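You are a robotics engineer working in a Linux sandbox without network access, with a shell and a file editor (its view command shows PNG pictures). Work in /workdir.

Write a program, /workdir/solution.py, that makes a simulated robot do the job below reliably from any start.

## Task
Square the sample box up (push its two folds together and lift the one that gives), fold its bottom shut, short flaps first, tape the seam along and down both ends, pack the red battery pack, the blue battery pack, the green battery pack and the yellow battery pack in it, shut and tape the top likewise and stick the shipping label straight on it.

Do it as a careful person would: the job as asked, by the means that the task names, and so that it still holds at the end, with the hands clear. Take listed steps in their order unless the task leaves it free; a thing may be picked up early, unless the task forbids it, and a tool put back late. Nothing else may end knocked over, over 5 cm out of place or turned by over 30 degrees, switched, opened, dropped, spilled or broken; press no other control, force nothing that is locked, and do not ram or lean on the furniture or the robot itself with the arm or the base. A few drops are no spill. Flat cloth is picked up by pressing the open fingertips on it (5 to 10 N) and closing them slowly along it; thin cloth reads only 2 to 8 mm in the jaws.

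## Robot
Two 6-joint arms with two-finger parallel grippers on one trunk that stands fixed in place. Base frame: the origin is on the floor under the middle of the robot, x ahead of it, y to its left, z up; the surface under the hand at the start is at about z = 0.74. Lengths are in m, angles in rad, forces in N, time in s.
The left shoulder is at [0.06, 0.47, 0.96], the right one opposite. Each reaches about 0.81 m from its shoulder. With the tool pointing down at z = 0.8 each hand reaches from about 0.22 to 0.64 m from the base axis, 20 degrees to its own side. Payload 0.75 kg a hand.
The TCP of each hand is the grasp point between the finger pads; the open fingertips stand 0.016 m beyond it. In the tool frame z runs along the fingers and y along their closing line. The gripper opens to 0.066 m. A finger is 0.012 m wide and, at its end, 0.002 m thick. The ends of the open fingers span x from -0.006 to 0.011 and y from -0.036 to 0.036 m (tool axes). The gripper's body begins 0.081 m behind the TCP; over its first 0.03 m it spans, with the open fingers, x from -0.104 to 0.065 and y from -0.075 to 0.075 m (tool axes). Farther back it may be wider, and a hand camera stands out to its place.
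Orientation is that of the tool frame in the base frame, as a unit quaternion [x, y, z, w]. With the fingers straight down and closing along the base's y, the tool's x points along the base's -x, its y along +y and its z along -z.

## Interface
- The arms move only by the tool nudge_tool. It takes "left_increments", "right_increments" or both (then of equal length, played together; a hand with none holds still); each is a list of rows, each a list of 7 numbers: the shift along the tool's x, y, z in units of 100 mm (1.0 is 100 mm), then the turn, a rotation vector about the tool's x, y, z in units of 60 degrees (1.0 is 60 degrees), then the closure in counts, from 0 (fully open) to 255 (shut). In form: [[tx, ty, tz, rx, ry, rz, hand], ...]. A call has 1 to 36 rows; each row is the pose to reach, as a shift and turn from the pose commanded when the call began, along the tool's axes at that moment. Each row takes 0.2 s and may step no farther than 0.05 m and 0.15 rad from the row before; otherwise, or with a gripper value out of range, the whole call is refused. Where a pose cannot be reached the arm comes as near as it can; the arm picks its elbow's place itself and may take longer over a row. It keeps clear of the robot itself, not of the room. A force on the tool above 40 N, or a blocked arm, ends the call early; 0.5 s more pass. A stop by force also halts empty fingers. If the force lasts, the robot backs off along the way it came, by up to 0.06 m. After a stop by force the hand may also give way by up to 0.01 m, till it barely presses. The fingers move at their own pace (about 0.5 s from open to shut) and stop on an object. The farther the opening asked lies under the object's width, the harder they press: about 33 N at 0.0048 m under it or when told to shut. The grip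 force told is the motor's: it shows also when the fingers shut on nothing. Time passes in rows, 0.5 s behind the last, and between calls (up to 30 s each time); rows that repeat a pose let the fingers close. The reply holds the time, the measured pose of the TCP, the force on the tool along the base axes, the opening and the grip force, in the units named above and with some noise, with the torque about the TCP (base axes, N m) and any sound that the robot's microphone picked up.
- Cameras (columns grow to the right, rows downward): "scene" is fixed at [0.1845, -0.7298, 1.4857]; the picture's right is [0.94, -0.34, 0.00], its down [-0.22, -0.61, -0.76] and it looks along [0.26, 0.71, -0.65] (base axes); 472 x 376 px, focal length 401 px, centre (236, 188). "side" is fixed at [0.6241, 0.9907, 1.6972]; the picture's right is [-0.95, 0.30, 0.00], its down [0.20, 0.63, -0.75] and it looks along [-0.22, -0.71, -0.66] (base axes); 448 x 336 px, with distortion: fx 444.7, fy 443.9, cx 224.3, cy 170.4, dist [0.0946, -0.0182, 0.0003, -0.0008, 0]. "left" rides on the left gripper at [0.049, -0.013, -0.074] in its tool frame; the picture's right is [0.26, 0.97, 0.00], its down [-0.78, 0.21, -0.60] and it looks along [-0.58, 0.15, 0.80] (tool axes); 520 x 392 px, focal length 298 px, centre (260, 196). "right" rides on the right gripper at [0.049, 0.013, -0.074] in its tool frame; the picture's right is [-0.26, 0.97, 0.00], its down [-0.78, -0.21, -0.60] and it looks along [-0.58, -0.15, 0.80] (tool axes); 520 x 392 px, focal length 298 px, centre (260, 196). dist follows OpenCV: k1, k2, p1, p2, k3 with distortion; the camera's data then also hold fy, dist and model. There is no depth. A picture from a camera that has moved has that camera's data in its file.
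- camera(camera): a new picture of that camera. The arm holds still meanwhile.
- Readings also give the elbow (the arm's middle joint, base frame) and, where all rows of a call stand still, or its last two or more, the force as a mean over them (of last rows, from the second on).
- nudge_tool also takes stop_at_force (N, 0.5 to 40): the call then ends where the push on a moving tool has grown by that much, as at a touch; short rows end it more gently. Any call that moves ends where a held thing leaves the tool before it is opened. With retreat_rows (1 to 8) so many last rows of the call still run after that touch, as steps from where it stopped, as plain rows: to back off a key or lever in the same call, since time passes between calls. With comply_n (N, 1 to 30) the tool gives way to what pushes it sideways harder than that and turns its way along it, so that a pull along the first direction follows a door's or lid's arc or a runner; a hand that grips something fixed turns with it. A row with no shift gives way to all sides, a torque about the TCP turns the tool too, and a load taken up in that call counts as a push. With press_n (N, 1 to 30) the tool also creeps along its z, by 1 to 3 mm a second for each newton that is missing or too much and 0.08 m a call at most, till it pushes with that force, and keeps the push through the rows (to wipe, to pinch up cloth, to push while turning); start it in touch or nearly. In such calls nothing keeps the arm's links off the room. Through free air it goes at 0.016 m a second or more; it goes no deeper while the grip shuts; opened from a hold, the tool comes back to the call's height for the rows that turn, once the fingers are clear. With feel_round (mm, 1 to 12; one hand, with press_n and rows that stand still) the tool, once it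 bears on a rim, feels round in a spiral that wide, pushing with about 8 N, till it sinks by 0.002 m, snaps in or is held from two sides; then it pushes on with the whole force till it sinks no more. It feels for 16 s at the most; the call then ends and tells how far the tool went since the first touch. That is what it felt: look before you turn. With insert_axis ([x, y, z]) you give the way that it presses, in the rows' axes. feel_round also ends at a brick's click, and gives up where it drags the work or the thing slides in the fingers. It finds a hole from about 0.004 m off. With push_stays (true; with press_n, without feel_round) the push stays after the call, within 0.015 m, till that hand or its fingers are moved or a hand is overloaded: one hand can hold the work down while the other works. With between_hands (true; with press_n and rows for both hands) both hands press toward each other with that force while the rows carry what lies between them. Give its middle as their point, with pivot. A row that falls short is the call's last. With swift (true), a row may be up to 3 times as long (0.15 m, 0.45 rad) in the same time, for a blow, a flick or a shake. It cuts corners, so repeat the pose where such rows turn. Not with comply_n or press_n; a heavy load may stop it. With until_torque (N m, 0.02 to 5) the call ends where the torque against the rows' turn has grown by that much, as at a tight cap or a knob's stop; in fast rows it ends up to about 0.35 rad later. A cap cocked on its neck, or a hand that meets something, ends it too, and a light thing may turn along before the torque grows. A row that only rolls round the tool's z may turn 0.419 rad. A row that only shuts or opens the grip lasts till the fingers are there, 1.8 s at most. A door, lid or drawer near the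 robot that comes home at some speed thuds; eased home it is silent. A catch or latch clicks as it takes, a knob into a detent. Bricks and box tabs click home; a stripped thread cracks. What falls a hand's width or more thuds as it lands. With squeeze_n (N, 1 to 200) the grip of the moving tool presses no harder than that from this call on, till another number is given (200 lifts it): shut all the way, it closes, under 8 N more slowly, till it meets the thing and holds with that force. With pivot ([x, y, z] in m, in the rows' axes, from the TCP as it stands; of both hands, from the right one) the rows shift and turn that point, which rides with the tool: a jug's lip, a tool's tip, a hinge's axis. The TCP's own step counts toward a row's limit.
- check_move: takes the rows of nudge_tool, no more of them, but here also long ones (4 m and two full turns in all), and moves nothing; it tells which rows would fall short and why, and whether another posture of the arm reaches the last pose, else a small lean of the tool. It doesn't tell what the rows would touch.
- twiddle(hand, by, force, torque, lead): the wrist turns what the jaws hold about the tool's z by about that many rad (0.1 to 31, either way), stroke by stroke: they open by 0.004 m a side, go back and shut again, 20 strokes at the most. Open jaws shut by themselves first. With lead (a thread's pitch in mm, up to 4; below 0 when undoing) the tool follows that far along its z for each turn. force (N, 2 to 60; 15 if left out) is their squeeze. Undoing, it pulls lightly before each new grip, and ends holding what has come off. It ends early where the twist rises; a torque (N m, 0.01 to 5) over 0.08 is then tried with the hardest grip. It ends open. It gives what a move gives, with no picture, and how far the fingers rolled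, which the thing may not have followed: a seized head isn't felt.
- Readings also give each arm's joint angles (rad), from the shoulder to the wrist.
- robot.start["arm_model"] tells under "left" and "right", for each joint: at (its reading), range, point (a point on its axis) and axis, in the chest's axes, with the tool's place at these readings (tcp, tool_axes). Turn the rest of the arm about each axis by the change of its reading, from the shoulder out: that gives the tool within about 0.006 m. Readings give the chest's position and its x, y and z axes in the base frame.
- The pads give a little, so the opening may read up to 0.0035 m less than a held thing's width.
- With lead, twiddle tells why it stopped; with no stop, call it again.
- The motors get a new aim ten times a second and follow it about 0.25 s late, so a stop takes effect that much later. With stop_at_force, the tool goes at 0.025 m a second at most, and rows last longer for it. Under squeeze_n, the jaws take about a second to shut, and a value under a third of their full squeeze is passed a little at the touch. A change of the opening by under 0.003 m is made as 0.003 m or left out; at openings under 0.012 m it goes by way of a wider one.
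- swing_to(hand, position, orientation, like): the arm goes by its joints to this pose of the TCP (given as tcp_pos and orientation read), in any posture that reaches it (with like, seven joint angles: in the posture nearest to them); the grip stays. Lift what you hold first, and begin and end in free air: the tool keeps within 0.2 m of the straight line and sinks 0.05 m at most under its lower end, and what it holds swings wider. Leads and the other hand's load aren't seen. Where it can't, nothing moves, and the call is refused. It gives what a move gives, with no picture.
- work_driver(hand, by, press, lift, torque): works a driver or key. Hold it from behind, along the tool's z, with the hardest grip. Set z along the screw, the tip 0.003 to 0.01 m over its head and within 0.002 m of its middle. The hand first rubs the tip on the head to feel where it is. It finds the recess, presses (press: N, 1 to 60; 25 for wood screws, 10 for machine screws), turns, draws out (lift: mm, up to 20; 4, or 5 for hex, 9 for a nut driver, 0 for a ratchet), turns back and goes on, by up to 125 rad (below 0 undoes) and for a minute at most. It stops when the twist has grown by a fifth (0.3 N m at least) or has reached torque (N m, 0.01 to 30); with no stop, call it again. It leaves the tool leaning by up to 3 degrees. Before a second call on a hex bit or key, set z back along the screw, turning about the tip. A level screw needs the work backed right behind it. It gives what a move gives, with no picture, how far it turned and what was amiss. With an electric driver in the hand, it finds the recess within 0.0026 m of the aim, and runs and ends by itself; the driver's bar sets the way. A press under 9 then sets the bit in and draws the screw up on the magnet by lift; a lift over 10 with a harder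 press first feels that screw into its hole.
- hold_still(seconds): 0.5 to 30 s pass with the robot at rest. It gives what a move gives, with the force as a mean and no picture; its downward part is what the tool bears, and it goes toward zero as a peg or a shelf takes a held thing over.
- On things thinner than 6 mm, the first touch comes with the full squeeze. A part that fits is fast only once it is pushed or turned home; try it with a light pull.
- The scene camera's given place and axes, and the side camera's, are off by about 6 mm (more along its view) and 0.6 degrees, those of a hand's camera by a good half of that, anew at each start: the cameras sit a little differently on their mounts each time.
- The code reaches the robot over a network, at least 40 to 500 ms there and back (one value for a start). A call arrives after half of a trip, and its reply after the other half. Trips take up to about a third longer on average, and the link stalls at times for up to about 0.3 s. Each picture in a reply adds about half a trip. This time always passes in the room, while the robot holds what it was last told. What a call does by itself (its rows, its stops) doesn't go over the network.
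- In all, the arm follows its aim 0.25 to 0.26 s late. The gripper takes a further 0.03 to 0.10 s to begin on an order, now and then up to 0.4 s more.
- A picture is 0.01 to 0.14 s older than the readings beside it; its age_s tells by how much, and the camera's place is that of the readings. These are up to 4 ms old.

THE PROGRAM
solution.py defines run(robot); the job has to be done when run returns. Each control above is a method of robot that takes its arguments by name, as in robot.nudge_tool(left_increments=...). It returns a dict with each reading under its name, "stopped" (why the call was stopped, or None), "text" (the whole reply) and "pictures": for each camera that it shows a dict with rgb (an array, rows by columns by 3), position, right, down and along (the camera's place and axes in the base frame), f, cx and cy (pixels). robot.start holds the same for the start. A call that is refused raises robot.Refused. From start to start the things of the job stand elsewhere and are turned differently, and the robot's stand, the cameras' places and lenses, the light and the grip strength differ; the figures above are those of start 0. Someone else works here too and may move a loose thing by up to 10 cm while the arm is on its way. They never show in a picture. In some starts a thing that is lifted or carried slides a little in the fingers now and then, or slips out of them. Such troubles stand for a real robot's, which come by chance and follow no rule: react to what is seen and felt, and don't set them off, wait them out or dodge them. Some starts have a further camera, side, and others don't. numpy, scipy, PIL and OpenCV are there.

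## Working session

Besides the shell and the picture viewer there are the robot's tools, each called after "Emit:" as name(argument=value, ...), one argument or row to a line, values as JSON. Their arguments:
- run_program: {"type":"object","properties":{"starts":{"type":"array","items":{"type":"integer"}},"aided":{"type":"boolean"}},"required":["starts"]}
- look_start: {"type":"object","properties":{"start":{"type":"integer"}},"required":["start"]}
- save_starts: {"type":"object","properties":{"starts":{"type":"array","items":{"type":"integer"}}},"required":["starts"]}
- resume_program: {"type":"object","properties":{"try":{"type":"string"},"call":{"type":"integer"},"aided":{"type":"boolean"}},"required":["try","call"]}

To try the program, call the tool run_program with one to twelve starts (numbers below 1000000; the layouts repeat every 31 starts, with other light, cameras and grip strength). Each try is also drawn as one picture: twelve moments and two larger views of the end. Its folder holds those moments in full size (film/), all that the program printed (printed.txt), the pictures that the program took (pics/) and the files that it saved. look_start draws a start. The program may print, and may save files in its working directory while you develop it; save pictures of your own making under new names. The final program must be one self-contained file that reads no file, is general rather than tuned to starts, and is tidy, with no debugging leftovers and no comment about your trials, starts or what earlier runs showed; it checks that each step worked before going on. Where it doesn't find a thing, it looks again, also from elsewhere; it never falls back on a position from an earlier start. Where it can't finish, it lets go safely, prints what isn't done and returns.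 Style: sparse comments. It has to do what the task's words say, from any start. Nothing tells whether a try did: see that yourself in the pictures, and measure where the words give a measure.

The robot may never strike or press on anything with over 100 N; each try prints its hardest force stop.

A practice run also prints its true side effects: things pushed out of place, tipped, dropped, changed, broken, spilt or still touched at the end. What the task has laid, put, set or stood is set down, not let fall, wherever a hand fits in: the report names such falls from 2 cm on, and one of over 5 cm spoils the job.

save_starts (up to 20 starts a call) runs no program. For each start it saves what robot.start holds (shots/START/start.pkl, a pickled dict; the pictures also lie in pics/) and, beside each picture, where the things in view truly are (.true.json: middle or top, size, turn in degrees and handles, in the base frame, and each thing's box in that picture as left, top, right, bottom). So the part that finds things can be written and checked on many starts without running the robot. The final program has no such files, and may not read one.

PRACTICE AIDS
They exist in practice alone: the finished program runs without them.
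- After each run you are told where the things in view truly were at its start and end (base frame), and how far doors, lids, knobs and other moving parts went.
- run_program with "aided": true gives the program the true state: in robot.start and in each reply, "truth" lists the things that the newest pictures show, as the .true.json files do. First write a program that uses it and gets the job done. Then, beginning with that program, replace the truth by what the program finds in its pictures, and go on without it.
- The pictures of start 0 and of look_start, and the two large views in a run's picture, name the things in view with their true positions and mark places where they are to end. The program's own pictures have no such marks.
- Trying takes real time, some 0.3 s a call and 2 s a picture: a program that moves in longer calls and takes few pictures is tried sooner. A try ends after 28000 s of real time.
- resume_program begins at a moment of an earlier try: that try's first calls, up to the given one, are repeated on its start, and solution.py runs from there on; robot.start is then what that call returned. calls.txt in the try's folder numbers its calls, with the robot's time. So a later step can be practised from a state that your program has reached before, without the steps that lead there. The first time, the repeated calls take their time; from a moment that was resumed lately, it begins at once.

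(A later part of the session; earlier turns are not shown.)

Emit:
run_program(
  starts=[0,1,3,5,6,7,9,10,11,12],
  aided=true,
)

```text
start 0: the program ran to its end; ended at 1618 s after 634 calls; force stops 1, the hardest at 40 N; side effects: none; picture: runs/051_start0/film.png
truly, at the start (base frame, m): sample box middle [0.406, -0.097, 0.742], turned -71.0 degrees; battery pack middle [0.334, 0.134, 0.75], turned 167.0 degrees; sample box inside top [0.368, -0.11, 0.818], turned -71.0 degrees; battery pack middle [0.301, 0.311, 0.75], turned -67.0 degrees; battery pack middle [0.473, 0.112, 0.75], turned 18.0 degrees; battery pack middle [0.46, 0.237, 0.75], turned 10.0 degrees; shipping label middle [0.607, 0.198, 0.815], turned -85.0 degrees; sample box left bottom flap middle [0.319, -0.09, 0.748], turned to 0.0 degrees (shut 90.0, open 0.0); sample box front bottom flap middle [0.327, -0.124, 0.742], turned to 0.0 degrees (shut 90.0, open 0.0); sample box left wall middle [0.395, -0.064, 0.748], turned to 2.0 degrees (shut 90.0, open 0.0); sample box left top flap middle [0.47, -0.038, 0.748], turned to 0.0 degrees (shut 90.0, open 0.0); clipboard middle [0.5, 0.375, 0.746], turned -88.0 degrees; sample box back bottom flap middle [0.375, -0.266, 0.751], turned to 0.0 degrees (shut 90.0, open 0.0); sample box front top flap middle [0.485, -0.07, 0.742], turned to 0.0 degrees (shut 90.0, open 0.0); sample box back wall middle [0.454, -0.239, 0.751], turned to 178.0 degrees (shut 90.0, open 0.0); label feeder middle [0.633, 0.2, 0.777], turned -85.0 degrees
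truly, at the end (base frame, m): sample box middle [0.371, -0.065, 0.861], turned 5.0 degrees; battery pack middle [0.298, 0.41, 0.75], turned -150.0 degrees; sample box inside top [0.365, 0.012, 0.901], turned 5.0 degrees; battery pack middle [0.301, 0.311, 0.75], turned -67.0 degrees; battery pack middle [0.339, 0.212, 0.75], turned 0.0 degrees; battery pack middle [0.46, 0.237, 0.75], turned 10.0 degrees; shipping label middle [0.607, 0.198, 0.815], turned -85.0 degrees; sample box back wall middle [0.365, 0.089, 0.861], turned to 92.6 degrees (shut 90.0, open 0.0); sample box back bottom flap middle [0.368, 0.051, 0.907], turned to 90.3 degrees (shut 90.0, open 0.0); sample box front bottom flap middle [0.368, -0.027, 0.907], turned to 90.3 degrees (shut 90.0, open 0.0); clipboard middle [0.5, 0.375, 0.746], turned -88.0 degrees; sample box left bottom flap middle [0.295, 0.004, 0.902], turned to 91.2 degrees (shut 90.0, open 0.0); sample box right bottom flap middle [0.441, 0.02, 0.903], turned to 90.1 degrees (shut 90.0, open 0.0); spare tape roll middle [0.36, -0.635, 0.764], turned 90.0 degrees; sample box back top flap middle [0.365, 0.09, 0.778], turned to -1.3 degrees (shut 90.0, open 0.0)
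truly, parts that move: sample box left bottom flap turns from 90 (shut) to 0 (open) degrees: 0 at the start, 0 to 153.4 on the way, 91.2 at the end; sample box front bottom flap turns from 90 (shut) to 0 (open) degrees: 0 at the start, 0 to 90.3 on the way, 90.3 at the end; sample box left wall turns from 90 (shut) to 0 (open) degrees: 2 at the start, 2 to 135 on the way, 87.4 at the end; sample box left top flap turns from 90 (shut) to 0 (open) degrees: 0 at the start, 0 to 0 on the way, 0 at the end; sample box back bottom flap turns from 90 (shut) to 0 (open) degrees: 0 at the start, 0 to 90.3 on the way, 90.3 at the end; sample box front top flap turns from 90 (shut) to 0 (open) degrees: 0 at the start, 0 to 1.6 on the way, 1.4 at the end; sample box back wall turns from 90 (shut) to 0 (open) degrees: 178 at the start, 45 to 178 on the way, 92.6 at the end; sample box back top flap turns from 90 (shut) to 0 (open) degrees: 0 at the start, -4.4 to 5.5 on the way, -1.3 at the end
['== 9 tape the bottom [317] t=794']
trouble: stopped in row 23 (right hand): the held thing left the tool; the commanded pose is now the measured one
trouble: the right hand cannot reach [0.51 0.04 1.12]
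trouble: the right hand cannot reach [0.51 0.03 1.12]
FAILED Trouble('four attempts have failed') [('attempt', 1158)]

start 1: the program ran to its end; ended at 708 s after 282 calls; force stops 0; side effects: none; picture: runs/051_start1/film.png
truly, at the start (base frame, m): sample box middle [0.313, -0.187, 0.742], turned -83.0 degrees; battery pack middle [0.352, 0.01, 0.75], turned 156.0 degrees; sample box inside top [0.274, -0.192, 0.818], turned -83.0 degrees; battery pack middle [0.304, 0.142, 0.75], turned 105.0 degrees; battery pack middle [0.484, 0.069, 0.75], turned -78.0 degrees; battery pack middle [0.626, -0.135, 0.75], turned -81.0 degrees; shipping label middle [0.609, 0.091, 0.815], turned -85.0 degrees; sample box left wall middle [0.309, -0.152, 0.748], turned to 2.0 degrees (shut 90.0, open 0.0); sample box left top flap middle [0.389, -0.143, 0.748], turned to 0.0 degrees (shut 90.0, open 0.0); sample box front top flap middle [0.397, -0.178, 0.742], turned to 0.0 degrees (shut 90.0, open 0.0); sample box back wall middle [0.33, -0.336, 0.751], turned to 178.0 degrees (shut 90.0, open 0.0); sample box back top flap middle [0.414, -0.327, 0.751], turned to 0.0 degrees (shut 90.0, open 0.0); sample box left bottom flap middle [0.23, -0.162, 0.748], turned to 0.0 degrees (shut 90.0, open 0.0); sample box front bottom flap middle [0.23, -0.197, 0.742], turned to 0.0 degrees (shut 90.0, open 0.0); sample box back bottom flap middle [0.247, -0.346, 0.751], turned to 0.0 degrees (shut 90.0, open 0.0); sample box right wall middle [0.335, -0.371, 0.744], turned to 2.0 degrees (shut 90.0, open 0.0)
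truly, at the end (base frame, m): sample box middle [0.344, -0.116, 0.742], turned -74.0 degrees; battery pack middle [0.547, -0.202, 0.75], turned 90.0 degrees; battery pack middle [0.309, 0.254, 0.77], turned 30.0 degrees; battery pack middle [0.309, 0.256, 0.75], turned -150.0 degrees; battery pack middle [0.597, -0.306, 0.75], turned -105.0 degrees; shipping label middle [0.609, 0.091, 0.815], turned -85.0 degrees; sample box back bottom flap middle [0.264, -0.143, 0.895], turned to 0.0 degrees (shut 90.0, open 0.0); sample box right bottom flap middle [0.299, -0.248, 0.818], turned to -0.0 degrees (shut 90.0, open 0.0); sample box back wall middle [0.345, -0.12, 0.895], turned to 91.6 degrees (shut 90.0, open 0.0); sample box right wall middle [0.376, -0.225, 0.819], turned to 88.4 degrees (shut 90.0, open 0.0); sample box right top flap middle [0.452, -0.203, 0.818], turned to -0.0 degrees (shut 90.0, open 0.0); sample box back top flap middle [0.425, -0.096, 0.895], turned to 0.0 degrees (shut 90.0, open 0.0); red tape gun middle [0.418, -0.509, 0.769], turned 7.0 degrees; clipboard middle [0.5, 0.275, 0.746], turned -88.0 degrees; sample box front bottom flap middle [0.263, -0.14, 0.742], turned to 0.0 degrees (shut 90.0, open 0.0)
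truly, parts that move: sample box left wall turns from 90 (shut) to 0 (open) degrees: 2 at the start, 2 to 133.7 on the way, 88.4 at the end; sample box left top flap turns from 90 (shut) to 0 (open) degrees: 0 at the start, 0 to 0 on the way, 0 at the end; sample box front top flap turns from 90 (shut) to 0 (open) degrees: 0 at the start, 0 to 0.1 on the way, 0.1 at the end; sample box back wall turns from 90 (shut) to 0 (open) degrees: 178 at the start, 46.3 to 178 on the way, 91.6 at the end; sample box back top flap turns from 90 (shut) to 0 (open) degrees: 0 at the start, 0 to 0 on the way, 0 at the end; sample box left bottom flap turns from 90 (shut) to 0 (open) degrees: 0 at the start, 0 to 0 on the way, 0 at the end; sample box front bottom flap turns from 90 (shut) to 0 (open) degrees: 0 at the start, 0 to 0 on the way, 0 at the end; sample box back bottom flap turns from 90 (shut) to 0 (open) degrees: 0 at the start, 0 to 0 on the way, 0 at the end
['== 5 stand the box bottom up [247] t=564']
trouble: there is no room to turn the box over
trouble: there is no room to turn the box over
trouble: there is no room to turn the box over
FAILED Trouble('four attempts have failed') [('attempt', 1158)]

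start 3: the program ran to its end; ended at 328 s after 149 calls; force stops 4, the hardest at 57 N; side effects: none; picture: runs/051_start3/film.png
truly, at the start (base frame, m): sample box middle [0.366, -0.163, 0.742], turned -94.0 degrees; battery pack middle [0.392, 0.041, 0.75], turned 8.0 degrees; sample box inside top [0.327, -0.16, 0.818], turned -94.0 degrees; battery pack middle [0.345, 0.118, 0.75], turned 179.0 degrees; battery pack middle [0.517, 0.099, 0.75], turned -83.0 degrees; battery pack middle [0.59, -0.07, 0.75], turned 100.0 degrees; shipping label middle [0.614, 0.097, 0.815], turned -81.0 degrees; sample box left wall middle [0.369, -0.128, 0.748], turned to 2.0 degrees (shut 90.0, open 0.0); sample box left top flap middle [0.449, -0.135, 0.748], turned to 0.0 degrees (shut 90.0, open 0.0); sample box front top flap middle [0.45, -0.17, 0.742], turned to 0.0 degrees (shut 90.0, open 0.0); sample box left bottom flap middle [0.289, -0.122, 0.748], turned to 0.0 degrees (shut 90.0, open 0.0); sample box front bottom flap middle [0.283, -0.157, 0.742], turned to 0.0 degrees (shut 90.0, open 0.0); sample box back wall middle [0.355, -0.313, 0.751], turned to 178.0 degrees (shut 90.0, open 0.0); sample box back top flap middle [0.438, -0.319, 0.751], turned to 0.0 degrees (shut 90.0, open 0.0); sample box back bottom flap middle [0.271, -0.306, 0.751], turned to 0.0 degrees (shut 90.0, open 0.0); sample box right wall middle [0.352, -0.348, 0.744], turned to 2.0 degrees (shut 90.0, open 0.0)
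truly, at the end (base frame, m): sample box middle [0.366, -0.163, 0.742], turned -94.0 degrees; battery pack middle [0.392, 0.041, 0.75], turned 8.0 degrees; sample box inside top [0.327, -0.16, 0.818], turned -94.0 degrees; battery pack middle [0.345, 0.118, 0.75], turned 179.0 degrees; battery pack middle [0.517, 0.099, 0.75], turned -83.0 degrees; battery pack middle [0.59, -0.07, 0.75], turned 100.0 degrees; shipping label middle [0.614, 0.097, 0.815], turned -81.0 degrees; sample box back wall middle [0.355, -0.313, 0.751], turned to 178.0 degrees (shut 90.0, open 0.0); sample box right wall middle [0.352, -0.348, 0.744], turned to 2.0 degrees (shut 90.0, open 0.0); sample box back bottom flap middle [0.271, -0.306, 0.751], turned to 0.0 degrees (shut 90.0, open 0.0); sample box right bottom flap middle [0.272, -0.341, 0.744], turned to -0.0 degrees (shut 90.0, open 0.0); sample box right top flap middle [0.432, -0.354, 0.744], turned to -0.0 degrees (shut 90.0, open 0.0); sample box back top flap middle [0.438, -0.319, 0.751], turned to 0.0 degrees (shut 90.0, open 0.0); red tape gun middle [0.451, -0.532, 0.769], turned 8.0 degrees; clipboard middle [0.5, 0.275, 0.746], turned -88.0 degrees; sample box front bottom flap middle [0.283, -0.157, 0.742], turned to 0.0 degrees (shut 90.0, open 0.0)
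truly, parts that move: sample box left wall turns from 90 (shut) to 0 (open) degrees: 2 at the start, 2 to 2 on the way, 2 at the end; sample box left top flap turns from 90 (shut) to 0 (open) degrees: 0 at the start, 0 to 0 on the way, 0 at the end; sample box front top flap turns from 90 (shut) to 0 (open) degrees: 0 at the start, 0 to 0 on the way, 0 at the end; sample box left bottom flap turns from 90 (shut) to 0 (open) degrees: 0 at the start, 0 to 0 on the way, 0 at the end; sample box front bottom flap turns from 90 (shut) to 0 (open) degrees: 0 at the start, 0 to 0 on the way, 0 at the end; sample box back wall turns from 90 (shut) to 0 (open) degrees: 178 at the start, 178 to 178 on the way, 178 at the end; sample box back top flap turns from 90 (shut) to 0 (open) degrees: 0 at the start, 0 to 0 on the way, 0 at the end; sample box back bottom flap turns from 90 (shut) to 0 (open) degrees: 0 at the start, 0 to 0 on the way, 0 at the end
['== 1 clear the place for the box [70] t=124']
trouble: stopped in row 1 (left hand): the force on the tool passed its limit at 51 N (the readings are from after the stop); the commanded pose is now the measured one
trouble: stopped in row 1 (left hand): the force on the tool passed its limit at 49 N (the readings are from after the stop); the commanded pose is now the measured one
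trouble: stopped in row 1 (left hand): the force on the tool passed its limit at 57 N (the readings are from after the stop); the commanded pose is now the measured one
FAILED Trouble('four attempts have failed') [('attempt', 1158)]

start 5: the program ran to its end; ended at 1213 s after 521 calls; force stops 0; side effects: none; picture: runs/051_start5/film.png
truly, at the start (base frame, m): sample box middle [0.492, -0.083, 0.742], turned -98.0 degrees; battery pack middle [0.354, 0.109, 0.75], turned -11.0 degrees; sample box inside top [0.453, -0.077, 0.818], turned -98.0 degrees; battery pack middle [0.34, 0.229, 0.75], turned 91.0 degrees; battery pack middle [0.474, 0.12, 0.75], turned 104.0 degrees; battery pack middle [0.5, 0.24, 0.75], turned -4.0 degrees; shipping label middle [0.6, 0.119, 0.815], turned -89.0 degrees; sample box front bottom flap middle [0.409, -0.071, 0.742], turned to 0.0 degrees (shut 90.0, open 0.0); sample box left bottom flap middle [0.418, -0.037, 0.748], turned to 0.0 degrees (shut 90.0, open 0.0); sample box back bottom flap middle [0.388, -0.22, 0.751], turned to 0.0 degrees (shut 90.0, open 0.0); clipboard middle [0.5, 0.375, 0.746], turned -88.0 degrees; sample box right bottom flap middle [0.387, -0.255, 0.744], turned to -0.0 degrees (shut 90.0, open 0.0); sample box left wall middle [0.497, -0.048, 0.748], turned to 2.0 degrees (shut 90.0, open 0.0); sample box back wall middle [0.471, -0.231, 0.751], turned to 178.0 degrees (shut 90.0, open 0.0); sample box left top flap middle [0.576, -0.059, 0.748], turned to 0.0 degrees (shut 90.0, open 0.0); sample box front top flap middle [0.575, -0.094, 0.742], turned to 0.0 degrees (shut 90.0, open 0.0)
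truly, at the end (base frame, m): sample box middle [0.343, -0.061, 0.861], turned -21.0 degrees; battery pack middle [0.5, 0.241, 0.77], turned -5.0 degrees; battery pack middle [0.34, 0.229, 0.75], turned 91.0 degrees; battery pack middle [0.325, 0.353, 0.75], turned 90.0 degrees; battery pack middle [0.5, 0.24, 0.75], turned -4.0 degrees; shipping label middle [0.6, 0.119, 0.815], turned -89.0 degrees; sample box back bottom flap middle [0.385, 0.055, 0.93], turned to 53.3 degrees (shut 90.0, open 0.0); sample box front bottom flap middle [0.353, -0.035, 0.934], turned to 46.0 degrees (shut 90.0, open 0.0); sample box back wall middle [0.396, 0.084, 0.861], turned to 89.2 degrees (shut 90.0, open 0.0); red tape gun middle [0.48, -0.46, 0.769], turned -5.0 degrees; sample box left bottom flap middle [0.301, 0.038, 0.902], turned to 91.3 degrees (shut 90.0, open 0.0); sample box left wall middle [0.265, 0.051, 0.861], turned to 90.8 degrees (shut 90.0, open 0.0); clipboard middle [0.5, 0.375, 0.746], turned -88.0 degrees; spare tape roll middle [0.36, -0.635, 0.764], turned 90.0 degrees; sample box right bottom flap middle [0.438, -0.015, 0.903], turned to 91.0 degrees (shut 90.0, open 0.0)
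truly, parts that move: sample box front bottom flap turns from 90 (shut) to 0 (open) degrees: 0 at the start, -0.6 to 90.4 on the way, 46 at the end; sample box left bottom flap turns from 90 (shut) to 0 (open) degrees: 0 at the start, 0 to 153.4 on the way, 91.3 at the end; sample box back bottom flap turns from 90 (shut) to 0 (open) degrees: 0 at the start, 0 to 90.4 on the way, 53.3 at the end; sample box right bottom flap turns from 90 (shut) to 0 (open) degrees: -0 at the start, -0 to 153.6 on the way, 91 at the end; sample box left wall turns from 90 (shut) to 0 (open) degrees: 2 at the start, 2 to 135 on the way, 90.8 at the end; sample box back wall turns from 90 (shut) to 0 (open) degrees: 178 at the start, 45 to 178 on the way, 89.2 at the end; sample box left top flap turns from 90 (shut) to 0 (open) degrees: 0 at the start, 0 to 0 on the way, 0 at the end; sample box front top flap turns from 90 (shut) to 0 (open) degrees: 0 at the start, -1.2 to 2.3 on the way, 1.6 at the end
['== 9 tape the bottom [259] t=636']
trouble: the right hand cannot reach [0.24 0.01 1.04]
trouble: the right hand cannot reach [0.33 0.   1.09]
trouble: the right hand cannot reach [0.33 0.01 1.09]
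FAILED Trouble('four attempts have failed') [('attempt', 1158)]

start 6: the program ran to its end; ended at 1487 s after 671 calls; force stops 0; side effects: none; picture: runs/051_start6/film.png
truly, at the start (base frame, m): sample box middle [0.4, -0.166, 0.742], turned -93.0 degrees; battery pack middle [0.352, -0.003, 0.75], turned -9.0 degrees; sample box inside top [0.36, -0.164, 0.818], turned -93.0 degrees; battery pack middle [0.31, 0.143, 0.75], turned 118.0 degrees; battery pack middle [0.593, -0.112, 0.75], turned 71.0 degrees; battery pack middle [0.455, 0.087, 0.75], turned -164.0 degrees; shipping label middle [0.606, 0.028, 0.815], turned -83.0 degrees; sample box left bottom flap middle [0.322, -0.127, 0.748], turned to 0.0 degrees (shut 90.0, open 0.0); sample box front bottom flap middle [0.316, -0.162, 0.742], turned to 0.0 degrees (shut 90.0, open 0.0); sample box left wall middle [0.401, -0.131, 0.748], turned to 2.0 degrees (shut 90.0, open 0.0); sample box back bottom flap middle [0.309, -0.312, 0.751], turned to 0.0 degrees (shut 90.0, open 0.0); sample box left top flap middle [0.481, -0.135, 0.748], turned to 0.0 degrees (shut 90.0, open 0.0); sample box back wall middle [0.393, -0.316, 0.751], turned to 178.0 degrees (shut 90.0, open 0.0); sample box front top flap middle [0.484, -0.17, 0.742], turned to 0.0 degrees (shut 90.0, open 0.0); sample box right bottom flap middle [0.312, -0.347, 0.744], turned to -0.0 degrees (shut 90.0, open 0.0); sample box right wall middle [0.391, -0.351, 0.744], turned to 2.0 degrees (shut 90.0, open 0.0)
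truly, at the end (base frame, m): sample box middle [0.364, -0.117, 0.861], turned 1.0 degrees; battery pack middle [0.571, -0.262, 0.75], turned -90.0 degrees; sample box inside top [0.363, -0.04, 0.901], turned 1.0 degrees; battery pack middle [0.314, 0.261, 0.77], turned -179.0 degrees; battery pack middle [0.609, -0.373, 0.75], turned 60.0 degrees; battery pack middle [0.313, 0.259, 0.75], turned -180.0 degrees; shipping label middle [0.606, 0.028, 0.815], turned -83.0 degrees; sample box front bottom flap middle [0.364, -0.079, 0.907], turned to 90.3 degrees (shut 90.0, open 0.0); sample box left bottom flap middle [0.293, -0.043, 0.903], turned to 91.1 degrees (shut 90.0, open 0.0); sample box left wall middle [0.255, -0.042, 0.861], turned to 87.5 degrees (shut 90.0, open 0.0); sample box front top flap middle [0.364, -0.117, 0.778], turned to 0.4 degrees (shut 90.0, open 0.0); red tape gun middle [0.437, -0.601, 0.769], turned 11.0 degrees; sample box back bottom flap middle [0.369, -0.002, 0.907], turned to 90.3 degrees (shut 90.0, open 0.0); sample box back wall middle [0.369, 0.036, 0.861], turned to 92.5 degrees (shut 90.0, open 0.0)
truly, parts that move: sample box left bottom flap turns from 90 (shut) to 0 (open) degrees: 0 at the start, 0 to 153.7 on the way, 91.1 at the end; sample box front bottom flap turns from 90 (shut) to 0 (open) degrees: 0 at the start, -1.6 to 90.4 on the way, 90.3 at the end; sample box left wall turns from 90 (shut) to 0 (open) degrees: 2 at the start, 2 to 135 on the way, 87.5 at the end; sample box back bottom flap turns from 90 (shut) to 0 (open) degrees: 0 at the start, 0 to 90.3 on the way, 90.3 at the end; sample box left top flap turns from 90 (shut) to 0 (open) degrees: 0 at the start, 0 to 0 on the way, 0 at the end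; sample box back wall turns from 90 (shut) to 0 (open) degrees: 178 at the start, 45 to 178 on the way, 92.5 at the end; sample box front top flap turns from 90 (shut) to 0 (open) degrees: 0 at the start, -0.1 to 2.2 on the way, 0.4 at the end; sample box right bottom flap turns from 90 (shut) to 0 (open) degrees: -0 at the start, -0 to 152.5 on the way, 90 at the end
['== 9 tape the bottom [330] t=726']
trouble: the tape does not hold the seam and both ends
trouble: the tape does not hold the seam and both ends
trouble: the tape does not hold the seam and both ends
FAILED Trouble('four attempts have failed') [('attempt', 1158)]

start 7: the program ran to its end; ended at 1324 s after 654 calls; force stops 0; side effects: none; picture: runs/051_start7/film.png
truly, at the start (base frame, m): sample box middle [0.33, -0.153, 0.742], turned -81.0 degrees; battery pack middle [0.333, 0.025, 0.75], turned 17.0 degrees; sample box inside top [0.291, -0.159, 0.818], turned -81.0 degrees; battery pack middle [0.332, 0.121, 0.75], turned 7.0 degrees; battery pack middle [0.469, 0.024, 0.75], turned 8.0 degrees; battery pack middle [0.462, 0.12, 0.75], turned -9.0 degrees; shipping label middle [0.611, 0.032, 0.815], turned -70.0 degrees; sample box left top flap middle [0.403, -0.106, 0.748], turned to 0.0 degrees (shut 90.0, open 0.0); sample box front top flap middle [0.413, -0.14, 0.742], turned to 0.0 degrees (shut 90.0, open 0.0); sample box left wall middle [0.324, -0.119, 0.748], turned to 2.0 degrees (shut 90.0, open 0.0); sample box back top flap middle [0.436, -0.289, 0.751], turned to 0.0 degrees (shut 90.0, open 0.0); sample box back wall middle [0.353, -0.301, 0.751], turned to 178.0 degrees (shut 90.0, open 0.0); sample box left bottom flap middle [0.245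, -0.131, 0.748], turned to 0.0 degrees (shut 90.0, open 0.0); sample box front bottom flap middle [0.247, -0.166, 0.742], turned to 0.0 degrees (shut 90.0, open 0.0); sample box right top flap middle [0.437, -0.324, 0.744], turned to -0.0 degrees (shut 90.0, open 0.0); sample box right wall middle [0.359, -0.336, 0.744], turned to 2.0 degrees (shut 90.0, open 0.0)
truly, at the end (base frame, m): sample box middle [0.356, -0.118, 0.861], turned 0.0 degrees; battery pack middle [0.305, 0.304, 0.77], turned 91.0 degrees; sample box inside top [0.356, -0.041, 0.901], turned 0.0 degrees; battery pack middle [0.314, 0.213, 0.77], turned 0.0 degrees; battery pack middle [0.304, 0.303, 0.75], turned 91.0 degrees; battery pack middle [0.314, 0.211, 0.75], turned 0.0 degrees; shipping label middle [0.611, 0.032, 0.815], turned -70.0 degrees; sample box front bottom flap middle [0.356, -0.079, 0.907], turned to 90.2 degrees (shut 90.0, open 0.0); sample box left bottom flap middle [0.286, -0.042, 0.903], turned to 90.7 degrees (shut 90.0, open 0.0); red tape gun middle [0.475, -0.491, 0.769], turned 20.0 degrees; sample box right bottom flap middle [0.433, -0.04, 0.903], turned to 90.0 degrees (shut 90.0, open 0.0); sample box back wall middle [0.363, 0.036, 0.861], turned to 92.6 degrees (shut 90.0, open 0.0); sample box left wall middle [0.248, -0.04, 0.861], turned to 87.4 degrees (shut 90.0, open 0.0); sample box front top flap middle [0.356, -0.118, 0.778], turned to -0.1 degrees (shut 90.0, open 0.0); clipboard middle [0.5, 0.275, 0.746], turned -88.0 degrees; sample box back bottom flap middle [0.363, -0.002, 0.907], turned to 90.3 degrees (shut 90.0, open 0.0)
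truly, parts that move: sample box left top flap turns from 90 (shut) to 0 (open) degrees: 0 at the start, 0 to 0 on the way, 0 at the end; sample box front top flap turns from 90 (shut) to 0 (open) degrees: 0 at the start, -0.6 to 1.5 on the way, -0.1 at the end; sample box left wall turns from 90 (shut) to 0 (open) degrees: 2 at the start, 2 to 135 on the way, 87.4 at the end; sample box back top flap turns from 90 (shut) to 0 (open) degrees: 0 at the start, 0 to 2.7 on the way, 1.9 at the end; sample box back wall turns from 90 (shut) to 0 (open) degrees: 178 at the start, 45 to 178 on the way, 92.6 at the end; sample box left bottom flap turns from 90 (shut) to 0 (open) degrees: 0 at the start, 0 to 153.5 on the way, 90.7 at the end; sample box front bottom flap turns from 90 (shut) to 0 (open) degrees: 0 at the start, -1 to 90.3 on the way, 90.2 at the end; sample box right top flap turns from 90 (shut) to 0 (open) degrees: -0 at the start, -0 to -0 on the way, -0 at the end
['== 9 tape the bottom [342] t=697']
trouble: the tape does not hold the seam and both ends
trouble: the right hand cannot reach [ 0.23 -0.03  1.04]
trouble: the tape does not hold the seam and both ends
FAILED Trouble('four attempts have failed') [('attempt', 1158)]

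start 9: the program ran to its end; ended at 1274 s after 543 calls; force stops 0; side effects: none; picture: runs/051_start9/film.png
truly, at the start (base frame, m): sample box middle [0.455, -0.115, 0.742], turned -90.0 degrees; battery pack middle [0.385, 0.075, 0.75], turned 2.0 degrees; sample box inside top [0.415, -0.115, 0.818], turned -90.0 degrees; battery pack middle [0.354, 0.212, 0.75], turned 32.0 degrees; battery pack middle [0.53, 0.08, 0.75], turned -1.0 degrees; battery pack middle [0.536, 0.174, 0.75], turned 138.0 degrees; shipping label middle [0.66, 0.12, 0.815], turned -90.0 degrees; sample box left bottom flap middle [0.375, -0.08, 0.748], turned to 0.0 degrees (shut 90.0, open 0.0); sample box front bottom flap middle [0.371, -0.115, 0.742], turned to 0.0 degrees (shut 90.0, open 0.0); sample box back bottom flap middle [0.371, -0.265, 0.751], turned to 0.0 degrees (shut 90.0, open 0.0); sample box left wall middle [0.455, -0.08, 0.748], turned to 2.0 degrees (shut 90.0, open 0.0); sample box back wall middle [0.455, -0.265, 0.751], turned to 178.0 degrees (shut 90.0, open 0.0); sample box right bottom flap middle [0.375, -0.3, 0.744], turned to -0.0 degrees (shut 90.0, open 0.0); sample box left top flap middle [0.535, -0.08, 0.748], turned to 0.0 degrees (shut 90.0, open 0.0); sample box right wall middle [0.455, -0.3, 0.744], turned to 2.0 degrees (shut 90.0, open 0.0); sample box front top flap middle [0.539, -0.115, 0.742], turned to 0.0 degrees (shut 90.0, open 0.0)
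truly, at the end (base frame, m): sample box middle [0.362, -0.095, 0.861], turned -8.0 degrees; battery pack middle [0.354, 0.212, 0.77], turned 32.0 degrees; battery pack middle [0.354, 0.212, 0.75], turned 32.0 degrees; battery pack middle [0.364, 0.323, 0.75], turned 61.0 degrees; battery pack middle [0.536, 0.174, 0.75], turned 138.0 degrees; shipping label middle [0.66, 0.12, 0.815], turned -90.0 degrees; sample box front bottom flap middle [0.366, -0.067, 0.932], turned to 48.5 degrees (shut 90.0, open 0.0); sample box back bottom flap middle [0.375, 0.027, 0.93], turned to 53.3 degrees (shut 90.0, open 0.0); sample box back wall middle [0.379, 0.058, 0.861], turned to 88.1 degrees (shut 90.0, open 0.0); red tape gun middle [0.504, -0.493, 0.769], turned 8.0 degrees; sample box left bottom flap middle [0.298, -0.007, 0.904], turned to 89.3 degrees (shut 90.0, open 0.0); sample box right bottom flap middle [0.443, -0.03, 0.904], turned to 88.5 degrees (shut 90.0, open 0.0); sample box front top flap middle [0.363, -0.094, 0.778], turned to 2.0 degrees (shut 90.0, open 0.0)
truly, parts that move: sample box left bottom flap turns from 90 (shut) to 0 (open) degrees: 0 at the start, 0 to 150.5 on the way, 89.3 at the end; sample box front bottom flap turns from 90 (shut) to 0 (open) degrees: 0 at the start, -0.5 to 90.3 on the way, 48.5 at the end; sample box back bottom flap turns from 90 (shut) to 0 (open) degrees: 0 at the start, 0 to 90.3 on the way, 53.3 at the end; sample box left wall turns from 90 (shut) to 0 (open) degrees: 2 at the start, 2 to 135 on the way, 91.9 at the end; sample box back wall turns from 90 (shut) to 0 (open) degrees: 178 at the start, 45 to 178 on the way, 88.1 at the end; sample box right bottom flap turns from 90 (shut) to 0 (open) degrees: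 -0 at the start, -0 to 149.3 on the way, 88.5 at the end; sample box left top flap turns from 90 (shut) to 0 (open) degrees: 0 at the start, 0 to 0 on the way, 0 at the end; sample box right wall turns from 90 (shut) to 0 (open) degrees: 2 at the start, 2 to 135 on the way, 91.9 at the end
['== 9 tape the bottom [273] t=664']
trouble: the right hand cannot reach [ 0.24 -0.02  1.04]
trouble: the right hand cannot reach [ 0.24 -0.02  1.04]
trouble: the right hand cannot reach [ 0.24 -0.01  1.04]
FAILED Trouble('four attempts have failed') [('attempt', 1158)]

start 10: the program ran to its end; ended at 371 s after 163 calls; force stops 0; side effects: none; picture: runs/051_start10/film.png
truly, at the start (base frame, m): battery pack middle [0.319, -0.06, 0.75], turned -1.0 degrees; sample box inside top [0.486, -0.254, 0.818], turned -112.0 degrees; battery pack middle [0.294, 0.108, 0.75], turned -94.0 degrees; battery pack middle [0.473, -0.075, 0.75], turned 0.0 degrees; battery pack middle [0.415, 0.043, 0.75], turned -175.0 degrees; shipping label middle [0.6, -0.054, 0.815], turned -77.0 degrees; sample box back bottom flap middle [0.389, -0.377, 0.751], turned to 0.0 degrees (shut 90.0, open 0.0); sample box front bottom flap middle [0.445, -0.238, 0.742], turned to 0.0 degrees (shut 90.0, open 0.0); sample box back wall middle [0.467, -0.408, 0.751], turned to 178.0 degrees (shut 90.0, open 0.0); sample box left bottom flap middle [0.462, -0.206, 0.748], turned to 0.0 degrees (shut 90.0, open 0.0); sample box left wall middle [0.536, -0.236, 0.748], turned to 2.0 degrees (shut 90.0, open 0.0); clipboard middle [0.5, 0.175, 0.746], turned -88.0 degrees; sample box back top flap middle [0.545, -0.439, 0.751], turned to 0.0 degrees (shut 90.0, open 0.0);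 sample box front top flap middle [0.601, -0.3, 0.742], turned to 0.0 degrees (shut 90.0, open 0.0); sample box left top flap middle [0.61, -0.266, 0.748], turned to 0.0 degrees (shut 90.0, open 0.0); label feeder middle [0.626, -0.048, 0.777], turned -77.0 degrees
truly, at the end (base frame, m): battery pack middle [0.319, -0.06, 0.75], turned -1.0 degrees; sample box inside top [0.486, -0.254, 0.818], turned -112.0 degrees; battery pack middle [0.294, 0.108, 0.75], turned -94.0 degrees; battery pack middle [0.473, -0.075, 0.75], turned 0.0 degrees; battery pack middle [0.318, 0.208, 0.75], turned -180.0 degrees; shipping label middle [0.6, -0.054, 0.815], turned -77.0 degrees; sample box back bottom flap middle [0.389, -0.377, 0.751], turned to 0.0 degrees (shut 90.0, open 0.0); sample box back wall middle [0.467, -0.408, 0.751], turned to 178.0 degrees (shut 90.0, open 0.0); sample box front bottom flap middle [0.445, -0.238, 0.742], turned to 0.0 degrees (shut 90.0, open 0.0); sample box left bottom flap middle [0.462, -0.206, 0.748], turned to 0.0 degrees (shut 90.0, open 0.0); sample box back top flap middle [0.545, -0.439, 0.751], turned to 0.0 degrees (shut 90.0, open 0.0)
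truly, parts that move: sample box back bottom flap turns from 90 (shut) to 0 (open) degrees: 0 at the start, 0 to 0 on the way, 0 at the end; sample box front bottom flap turns from 90 (shut) to 0 (open) degrees: 0 at the start, 0 to 0 on the way, 0 at the end; sample box back wall turns from 90 (shut) to 0 (open) degrees: 178 at the start, 178 to 178 on the way, 178 at the end; sample box left bottom flap turns from 90 (shut) to 0 (open) degrees: 0 at the start, 0 to 0 on the way, 0 at the end; sample box left wall turns from 90 (shut) to 0 (open) degrees: 2 at the start, 2 to 2 on the way, 2 at the end; sample box back top flap turns from 90 (shut) to 0 (open) degrees: 0 at the start, 0 to 0 on the way, 0 at the end; sample box front top flap turns from 90 (shut) to 0 (open) degrees: 0 at the start, 0 to 0 on the way, 0 at the end; sample box left top flap turns from 90 (shut) to 0 (open) degrees: 0 at the start, 0 to 0 on the way, 0 at the end
['== 1 clear the place for the box [70] t=129']
trouble: there is no room for the green pack
trouble: there is no room for the green pack
trouble: there is no room for the green pack
FAILED Trouble('four attempts have failed') [('attempt', 1158)]

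start 11: the program ran to its end; ended at 1263 s after 576 calls; force stops 0; side effects: none; picture: runs/051_start11/film.png
truly, at the start (base frame, m): sample box middle [0.315, -0.154, 0.742], turned -93.0 degrees; battery pack middle [0.324, 0.073, 0.75], turned -158.0 degrees; sample box inside top [0.275, -0.152, 0.818], turned -93.0 degrees; battery pack middle [0.319, 0.192, 0.75], turned 10.0 degrees; battery pack middle [0.441, 0.086, 0.75], turned -77.0 degrees; battery pack middle [0.571, -0.013, 0.75], turned -128.0 degrees; shipping label middle [0.562, 0.13, 0.815], turned -70.0 degrees; sample box left top flap middle [0.396, -0.123, 0.748], turned to 0.0 degrees (shut 90.0, open 0.0); sample box front top flap middle [0.398, -0.159, 0.742], turned to 0.0 degrees (shut 90.0, open 0.0); sample box left wall middle [0.317, -0.119, 0.748], turned to 2.0 degrees (shut 90.0, open 0.0); sample box back top flap middle [0.39, -0.308, 0.751], turned to 0.0 degrees (shut 90.0, open 0.0); sample box back wall middle [0.307, -0.304, 0.751], turned to 178.0 degrees (shut 90.0, open 0.0); label feeder middle [0.586, 0.139, 0.777], turned -70.0 degrees; sample box left bottom flap middle [0.237, -0.115, 0.748], turned to 0.0 degrees (shut 90.0, open 0.0); sample box front bottom flap middle [0.231, -0.15, 0.742], turned to 0.0 degrees (shut 90.0, open 0.0); sample box right top flap middle [0.385, -0.343, 0.744], turned to -0.0 degrees (shut 90.0, open 0.0)
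truly, at the end (base frame, m): sample box middle [0.361, -0.116, 0.861], turned 1.0 degrees; battery pack middle [0.282, 0.292, 0.77], turned -89.0 degrees; sample box inside top [0.36, -0.04, 0.901], turned 1.0 degrees; battery pack middle [0.319, 0.192, 0.75], turned 10.0 degrees; battery pack middle [0.282, 0.291, 0.75], turned -90.0 degrees; battery pack middle [0.563, -0.204, 0.75], turned -90.0 degrees; shipping label middle [0.562, 0.13, 0.815], turned -70.0 degrees; sample box front bottom flap middle [0.361, -0.078, 0.907], turned to 90.3 degrees (shut 90.0, open 0.0); sample box left bottom flap middle [0.29, -0.042, 0.903], turned to 90.5 degrees (shut 90.0, open 0.0); clipboard middle [0.45, 0.325, 0.746], turned -88.0 degrees; sample box right bottom flap middle [0.437, -0.037, 0.903], turned to 90.9 degrees (shut 90.0, open 0.0); sample box left wall middle [0.252, -0.04, 0.861], turned to 87.4 degrees (shut 90.0, open 0.0); sample box front top flap middle [0.361, -0.116, 0.778], turned to 0.7 degrees (shut 90.0, open 0.0); sample box back wall middle [0.366, 0.037, 0.861], turned to 92.6 degrees (shut 90.0, open 0.0); sample box back bottom flap middle [0.366, -0.001, 0.907], turned to 90.3 degrees (shut 90.0, open 0.0); red tape gun middle [0.477, -0.616, 0.786], turned -9.0 degrees
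truly, parts that move: sample box left top flap turns from 90 (shut) to 0 (open) degrees: 0 at the start, 0 to 0 on the way, 0 at the end; sample box front top flap turns from 90 (shut) to 0 (open) degrees: 0 at the start, 0 to 1.6 on the way, 0.7 at the end; sample box left wall turns from 90 (shut) to 0 (open) degrees: 2 at the start, 2 to 135 on the way, 87.4 at the end; sample box back top flap turns from 90 (shut) to 0 (open) degrees: 0 at the start, 0 to 2.7 on the way, 1.9 at the end; sample box back wall turns from 90 (shut) to 0 (open) degrees: 178 at the start, 45 to 178 on the way, 92.6 at the end; sample box left bottom flap turns from 90 (shut) to 0 (open) degrees: 0 at the start, 0 to 153 on the way, 90.5 at the end; sample box front bottom flap turns from 90 (shut) to 0 (open) degrees: 0 at the start, -1.8 to 90.4 on the way, 90.3 at the end; sample box right top flap turns from 90 (shut) to 0 (open) degrees: -0 at the start, -0 to -0 on the way, -0 at the end
['== 9 tape the bottom [297] t=651']
trouble: stopped in row 4 (right hand): the held thing left the tool; the commanded pose is now the measured one
trouble: the tape does not hold the seam and both ends
trouble: stopped in row 4 (right hand): the held thing left the tool; the commanded pose is now the measured one
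FAILED Trouble('four attempts have failed') [('attempt', 1158)]

start 12: the program ran to its end; ended at 1398 s after 633 calls; force stops 0; side effects: none; picture: runs/051_start12/film.png
truly, at the start (base frame, m): sample box middle [0.408, -0.306, 0.742], turned -65.0 degrees; battery pack middle [0.335, -0.041, 0.75], turned 8.0 degrees; sample box inside top [0.372, -0.323, 0.818], turned -65.0 degrees; battery pack middle [0.331, 0.11, 0.75], turned 81.0 degrees; battery pack middle [0.506, -0.107, 0.75], turned -6.0 degrees; battery pack middle [0.514, -0.003, 0.75], turned -33.0 degrees; shipping label middle [0.631, -0.097, 0.815], turned -94.0 degrees; sample box front bottom flap middle [0.332, -0.341, 0.742], turned to 0.0 degrees (shut 90.0, open 0.0); sample box left bottom flap middle [0.321, -0.308, 0.748], turned to 0.0 degrees (shut 90.0, open 0.0); sample box left wall middle [0.394, -0.274, 0.748], turned to 2.0 degrees (shut 90.0, open 0.0); sample box back bottom flap middle [0.395, -0.478, 0.751], turned to 0.0 degrees (shut 90.0, open 0.0); sample box back wall middle [0.471, -0.442, 0.751], turned to 178.0 degrees (shut 90.0, open 0.0); sample box left top flap middle [0.466, -0.241, 0.748], turned to 0.0 degrees (shut 90.0, open 0.0); sample box front top flap middle [0.484, -0.271, 0.742], turned to 0.0 degrees (shut 90.0, open 0.0); sample box right bottom flap middle [0.413, -0.508, 0.744], turned to -0.0 degrees (shut 90.0, open 0.0); sample box right wall middle [0.486, -0.475, 0.744], turned to 2.0 degrees (shut 90.0, open 0.0)
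truly, at the end (base frame, m): sample box middle [0.365, -0.114, 0.861], turned -1.0 degrees; battery pack middle [0.312, 0.216, 0.79], turned -1.0 degrees; sample box inside top [0.366, -0.037, 0.901], turned -1.0 degrees; battery pack middle [0.314, 0.218, 0.77], turned 0.0 degrees; battery pack middle [0.553, -0.199, 0.75], turned -90.0 degrees; battery pack middle [0.314, 0.218, 0.75], turned -1.0 degrees; shipping label middle [0.631, -0.097, 0.815], turned -94.0 degrees; sample box front bottom flap middle [0.365, -0.076, 0.907], turned to 90.3 degrees (shut 90.0, open 0.0); sample box left bottom flap middle [0.295, -0.038, 0.903], turned to 90.2 degrees (shut 90.0, open 0.0); sample box left wall middle [0.257, -0.036, 0.861], turned to 87.4 degrees (shut 90.0, open 0.0); sample box front top flap middle [0.365, -0.113, 0.778], turned to 0.6 degrees (shut 90.0, open 0.0); sample box back wall middle [0.373, 0.04, 0.861], turned to 92.6 degrees (shut 90.0, open 0.0); sample box back bottom flap middle [0.373, 0.001, 0.907], turned to 90.3 degrees (shut 90.0, open 0.0)
truly, parts that move: sample box front bottom flap turns from 90 (shut) to 0 (open) degrees: 0 at the start, -1.7 to 90.3 on the way, 90.3 at the end; sample box left bottom flap turns from 90 (shut) to 0 (open) degrees: 0 at the start, 0 to 152.1 on the way, 90.2 at the end; sample box left wall turns from 90 (shut) to 0 (open) degrees: 2 at the start, 2 to 135 on the way, 87.4 at the end; sample box back bottom flap turns from 90 (shut) to 0 (open) degrees: 0 at the start, 0 to 90.4 on the way, 90.3 at the end; sample box back wall turns from 90 (shut) to 0 (open) degrees: 178 at the start, 45 to 178 on the way, 92.6 at the end; sample box left top flap turns from 90 (shut) to 0 (open) degrees: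 0 at the start, 0 to 0 on the way, 0 at the end; sample box front top flap turns from 90 (shut) to 0 (open) degrees: 0 at the start, 0 to 1.4 on the way, 0.6 at the end; sample box right bottom flap turns from 90 (shut) to 0 (open) degrees: -0 at the start, -0 to 153.4 on the way, 92 at the end
['== 9 tape the bottom [346] t=756']
trouble: stopped in row 5 (right hand): the held thing left the tool; the commanded pose is now the measured one
trouble: the tape does not hold the seam and both ends
trouble: the tape does not hold the seam and both ends
FAILED Trouble('four attempts have failed') [('attempt', 1158)]
```

```bash
cd /workdir && ls && ls runs | tail -20 && wc -l p/*.py
```

```text
__pycache__
an.py
ba.py
ba2.py
ba3.py
ba4.py
cal_0.pkl
cal_8.pkl
crop.py
dry.py
dryall.sh
e.py
ed.py
fr.py
fv.py
last.sh
lay.py
lg.py
lglib.py
mk.sh
off.py
p
pics
runs
shots
solution.py
src
start0
t0.py
t1.py
t10.py
t11.py
t12.py
t13.py
t14.py
t15.py
t16.py
t17.py
t18.py
t19.py
t2.py
t20.py
t21.py
t22.py
t23.py
t24.py
t25.py
t26.py
t27.py
t28.py
t29.py
t3.py
t30.py
t31.py
t32.py
t4.py
t5.py
t6.py
t7.py
t8.py
t9.py
tab.py
tools.py
v
x8.py
x_station.py
046_start0
046_start4
046_start8
047_start0
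048_start4
049_start0
050_start0
050_start2
050_start4
050_start8
051_start0
051_start1
051_start10
051_start11
051_start12
051_start3
051_start5
051_start6
051_start7
051_start9
   232 p/a_kin.py
   251 p/b_rig.py
   392 p/c_see.py
   126 p/d_cal.py
    35 p/dense.py
   162 p/dev.py
   972 p/e_job.py
    32 p/x1.py
  2202 total
```

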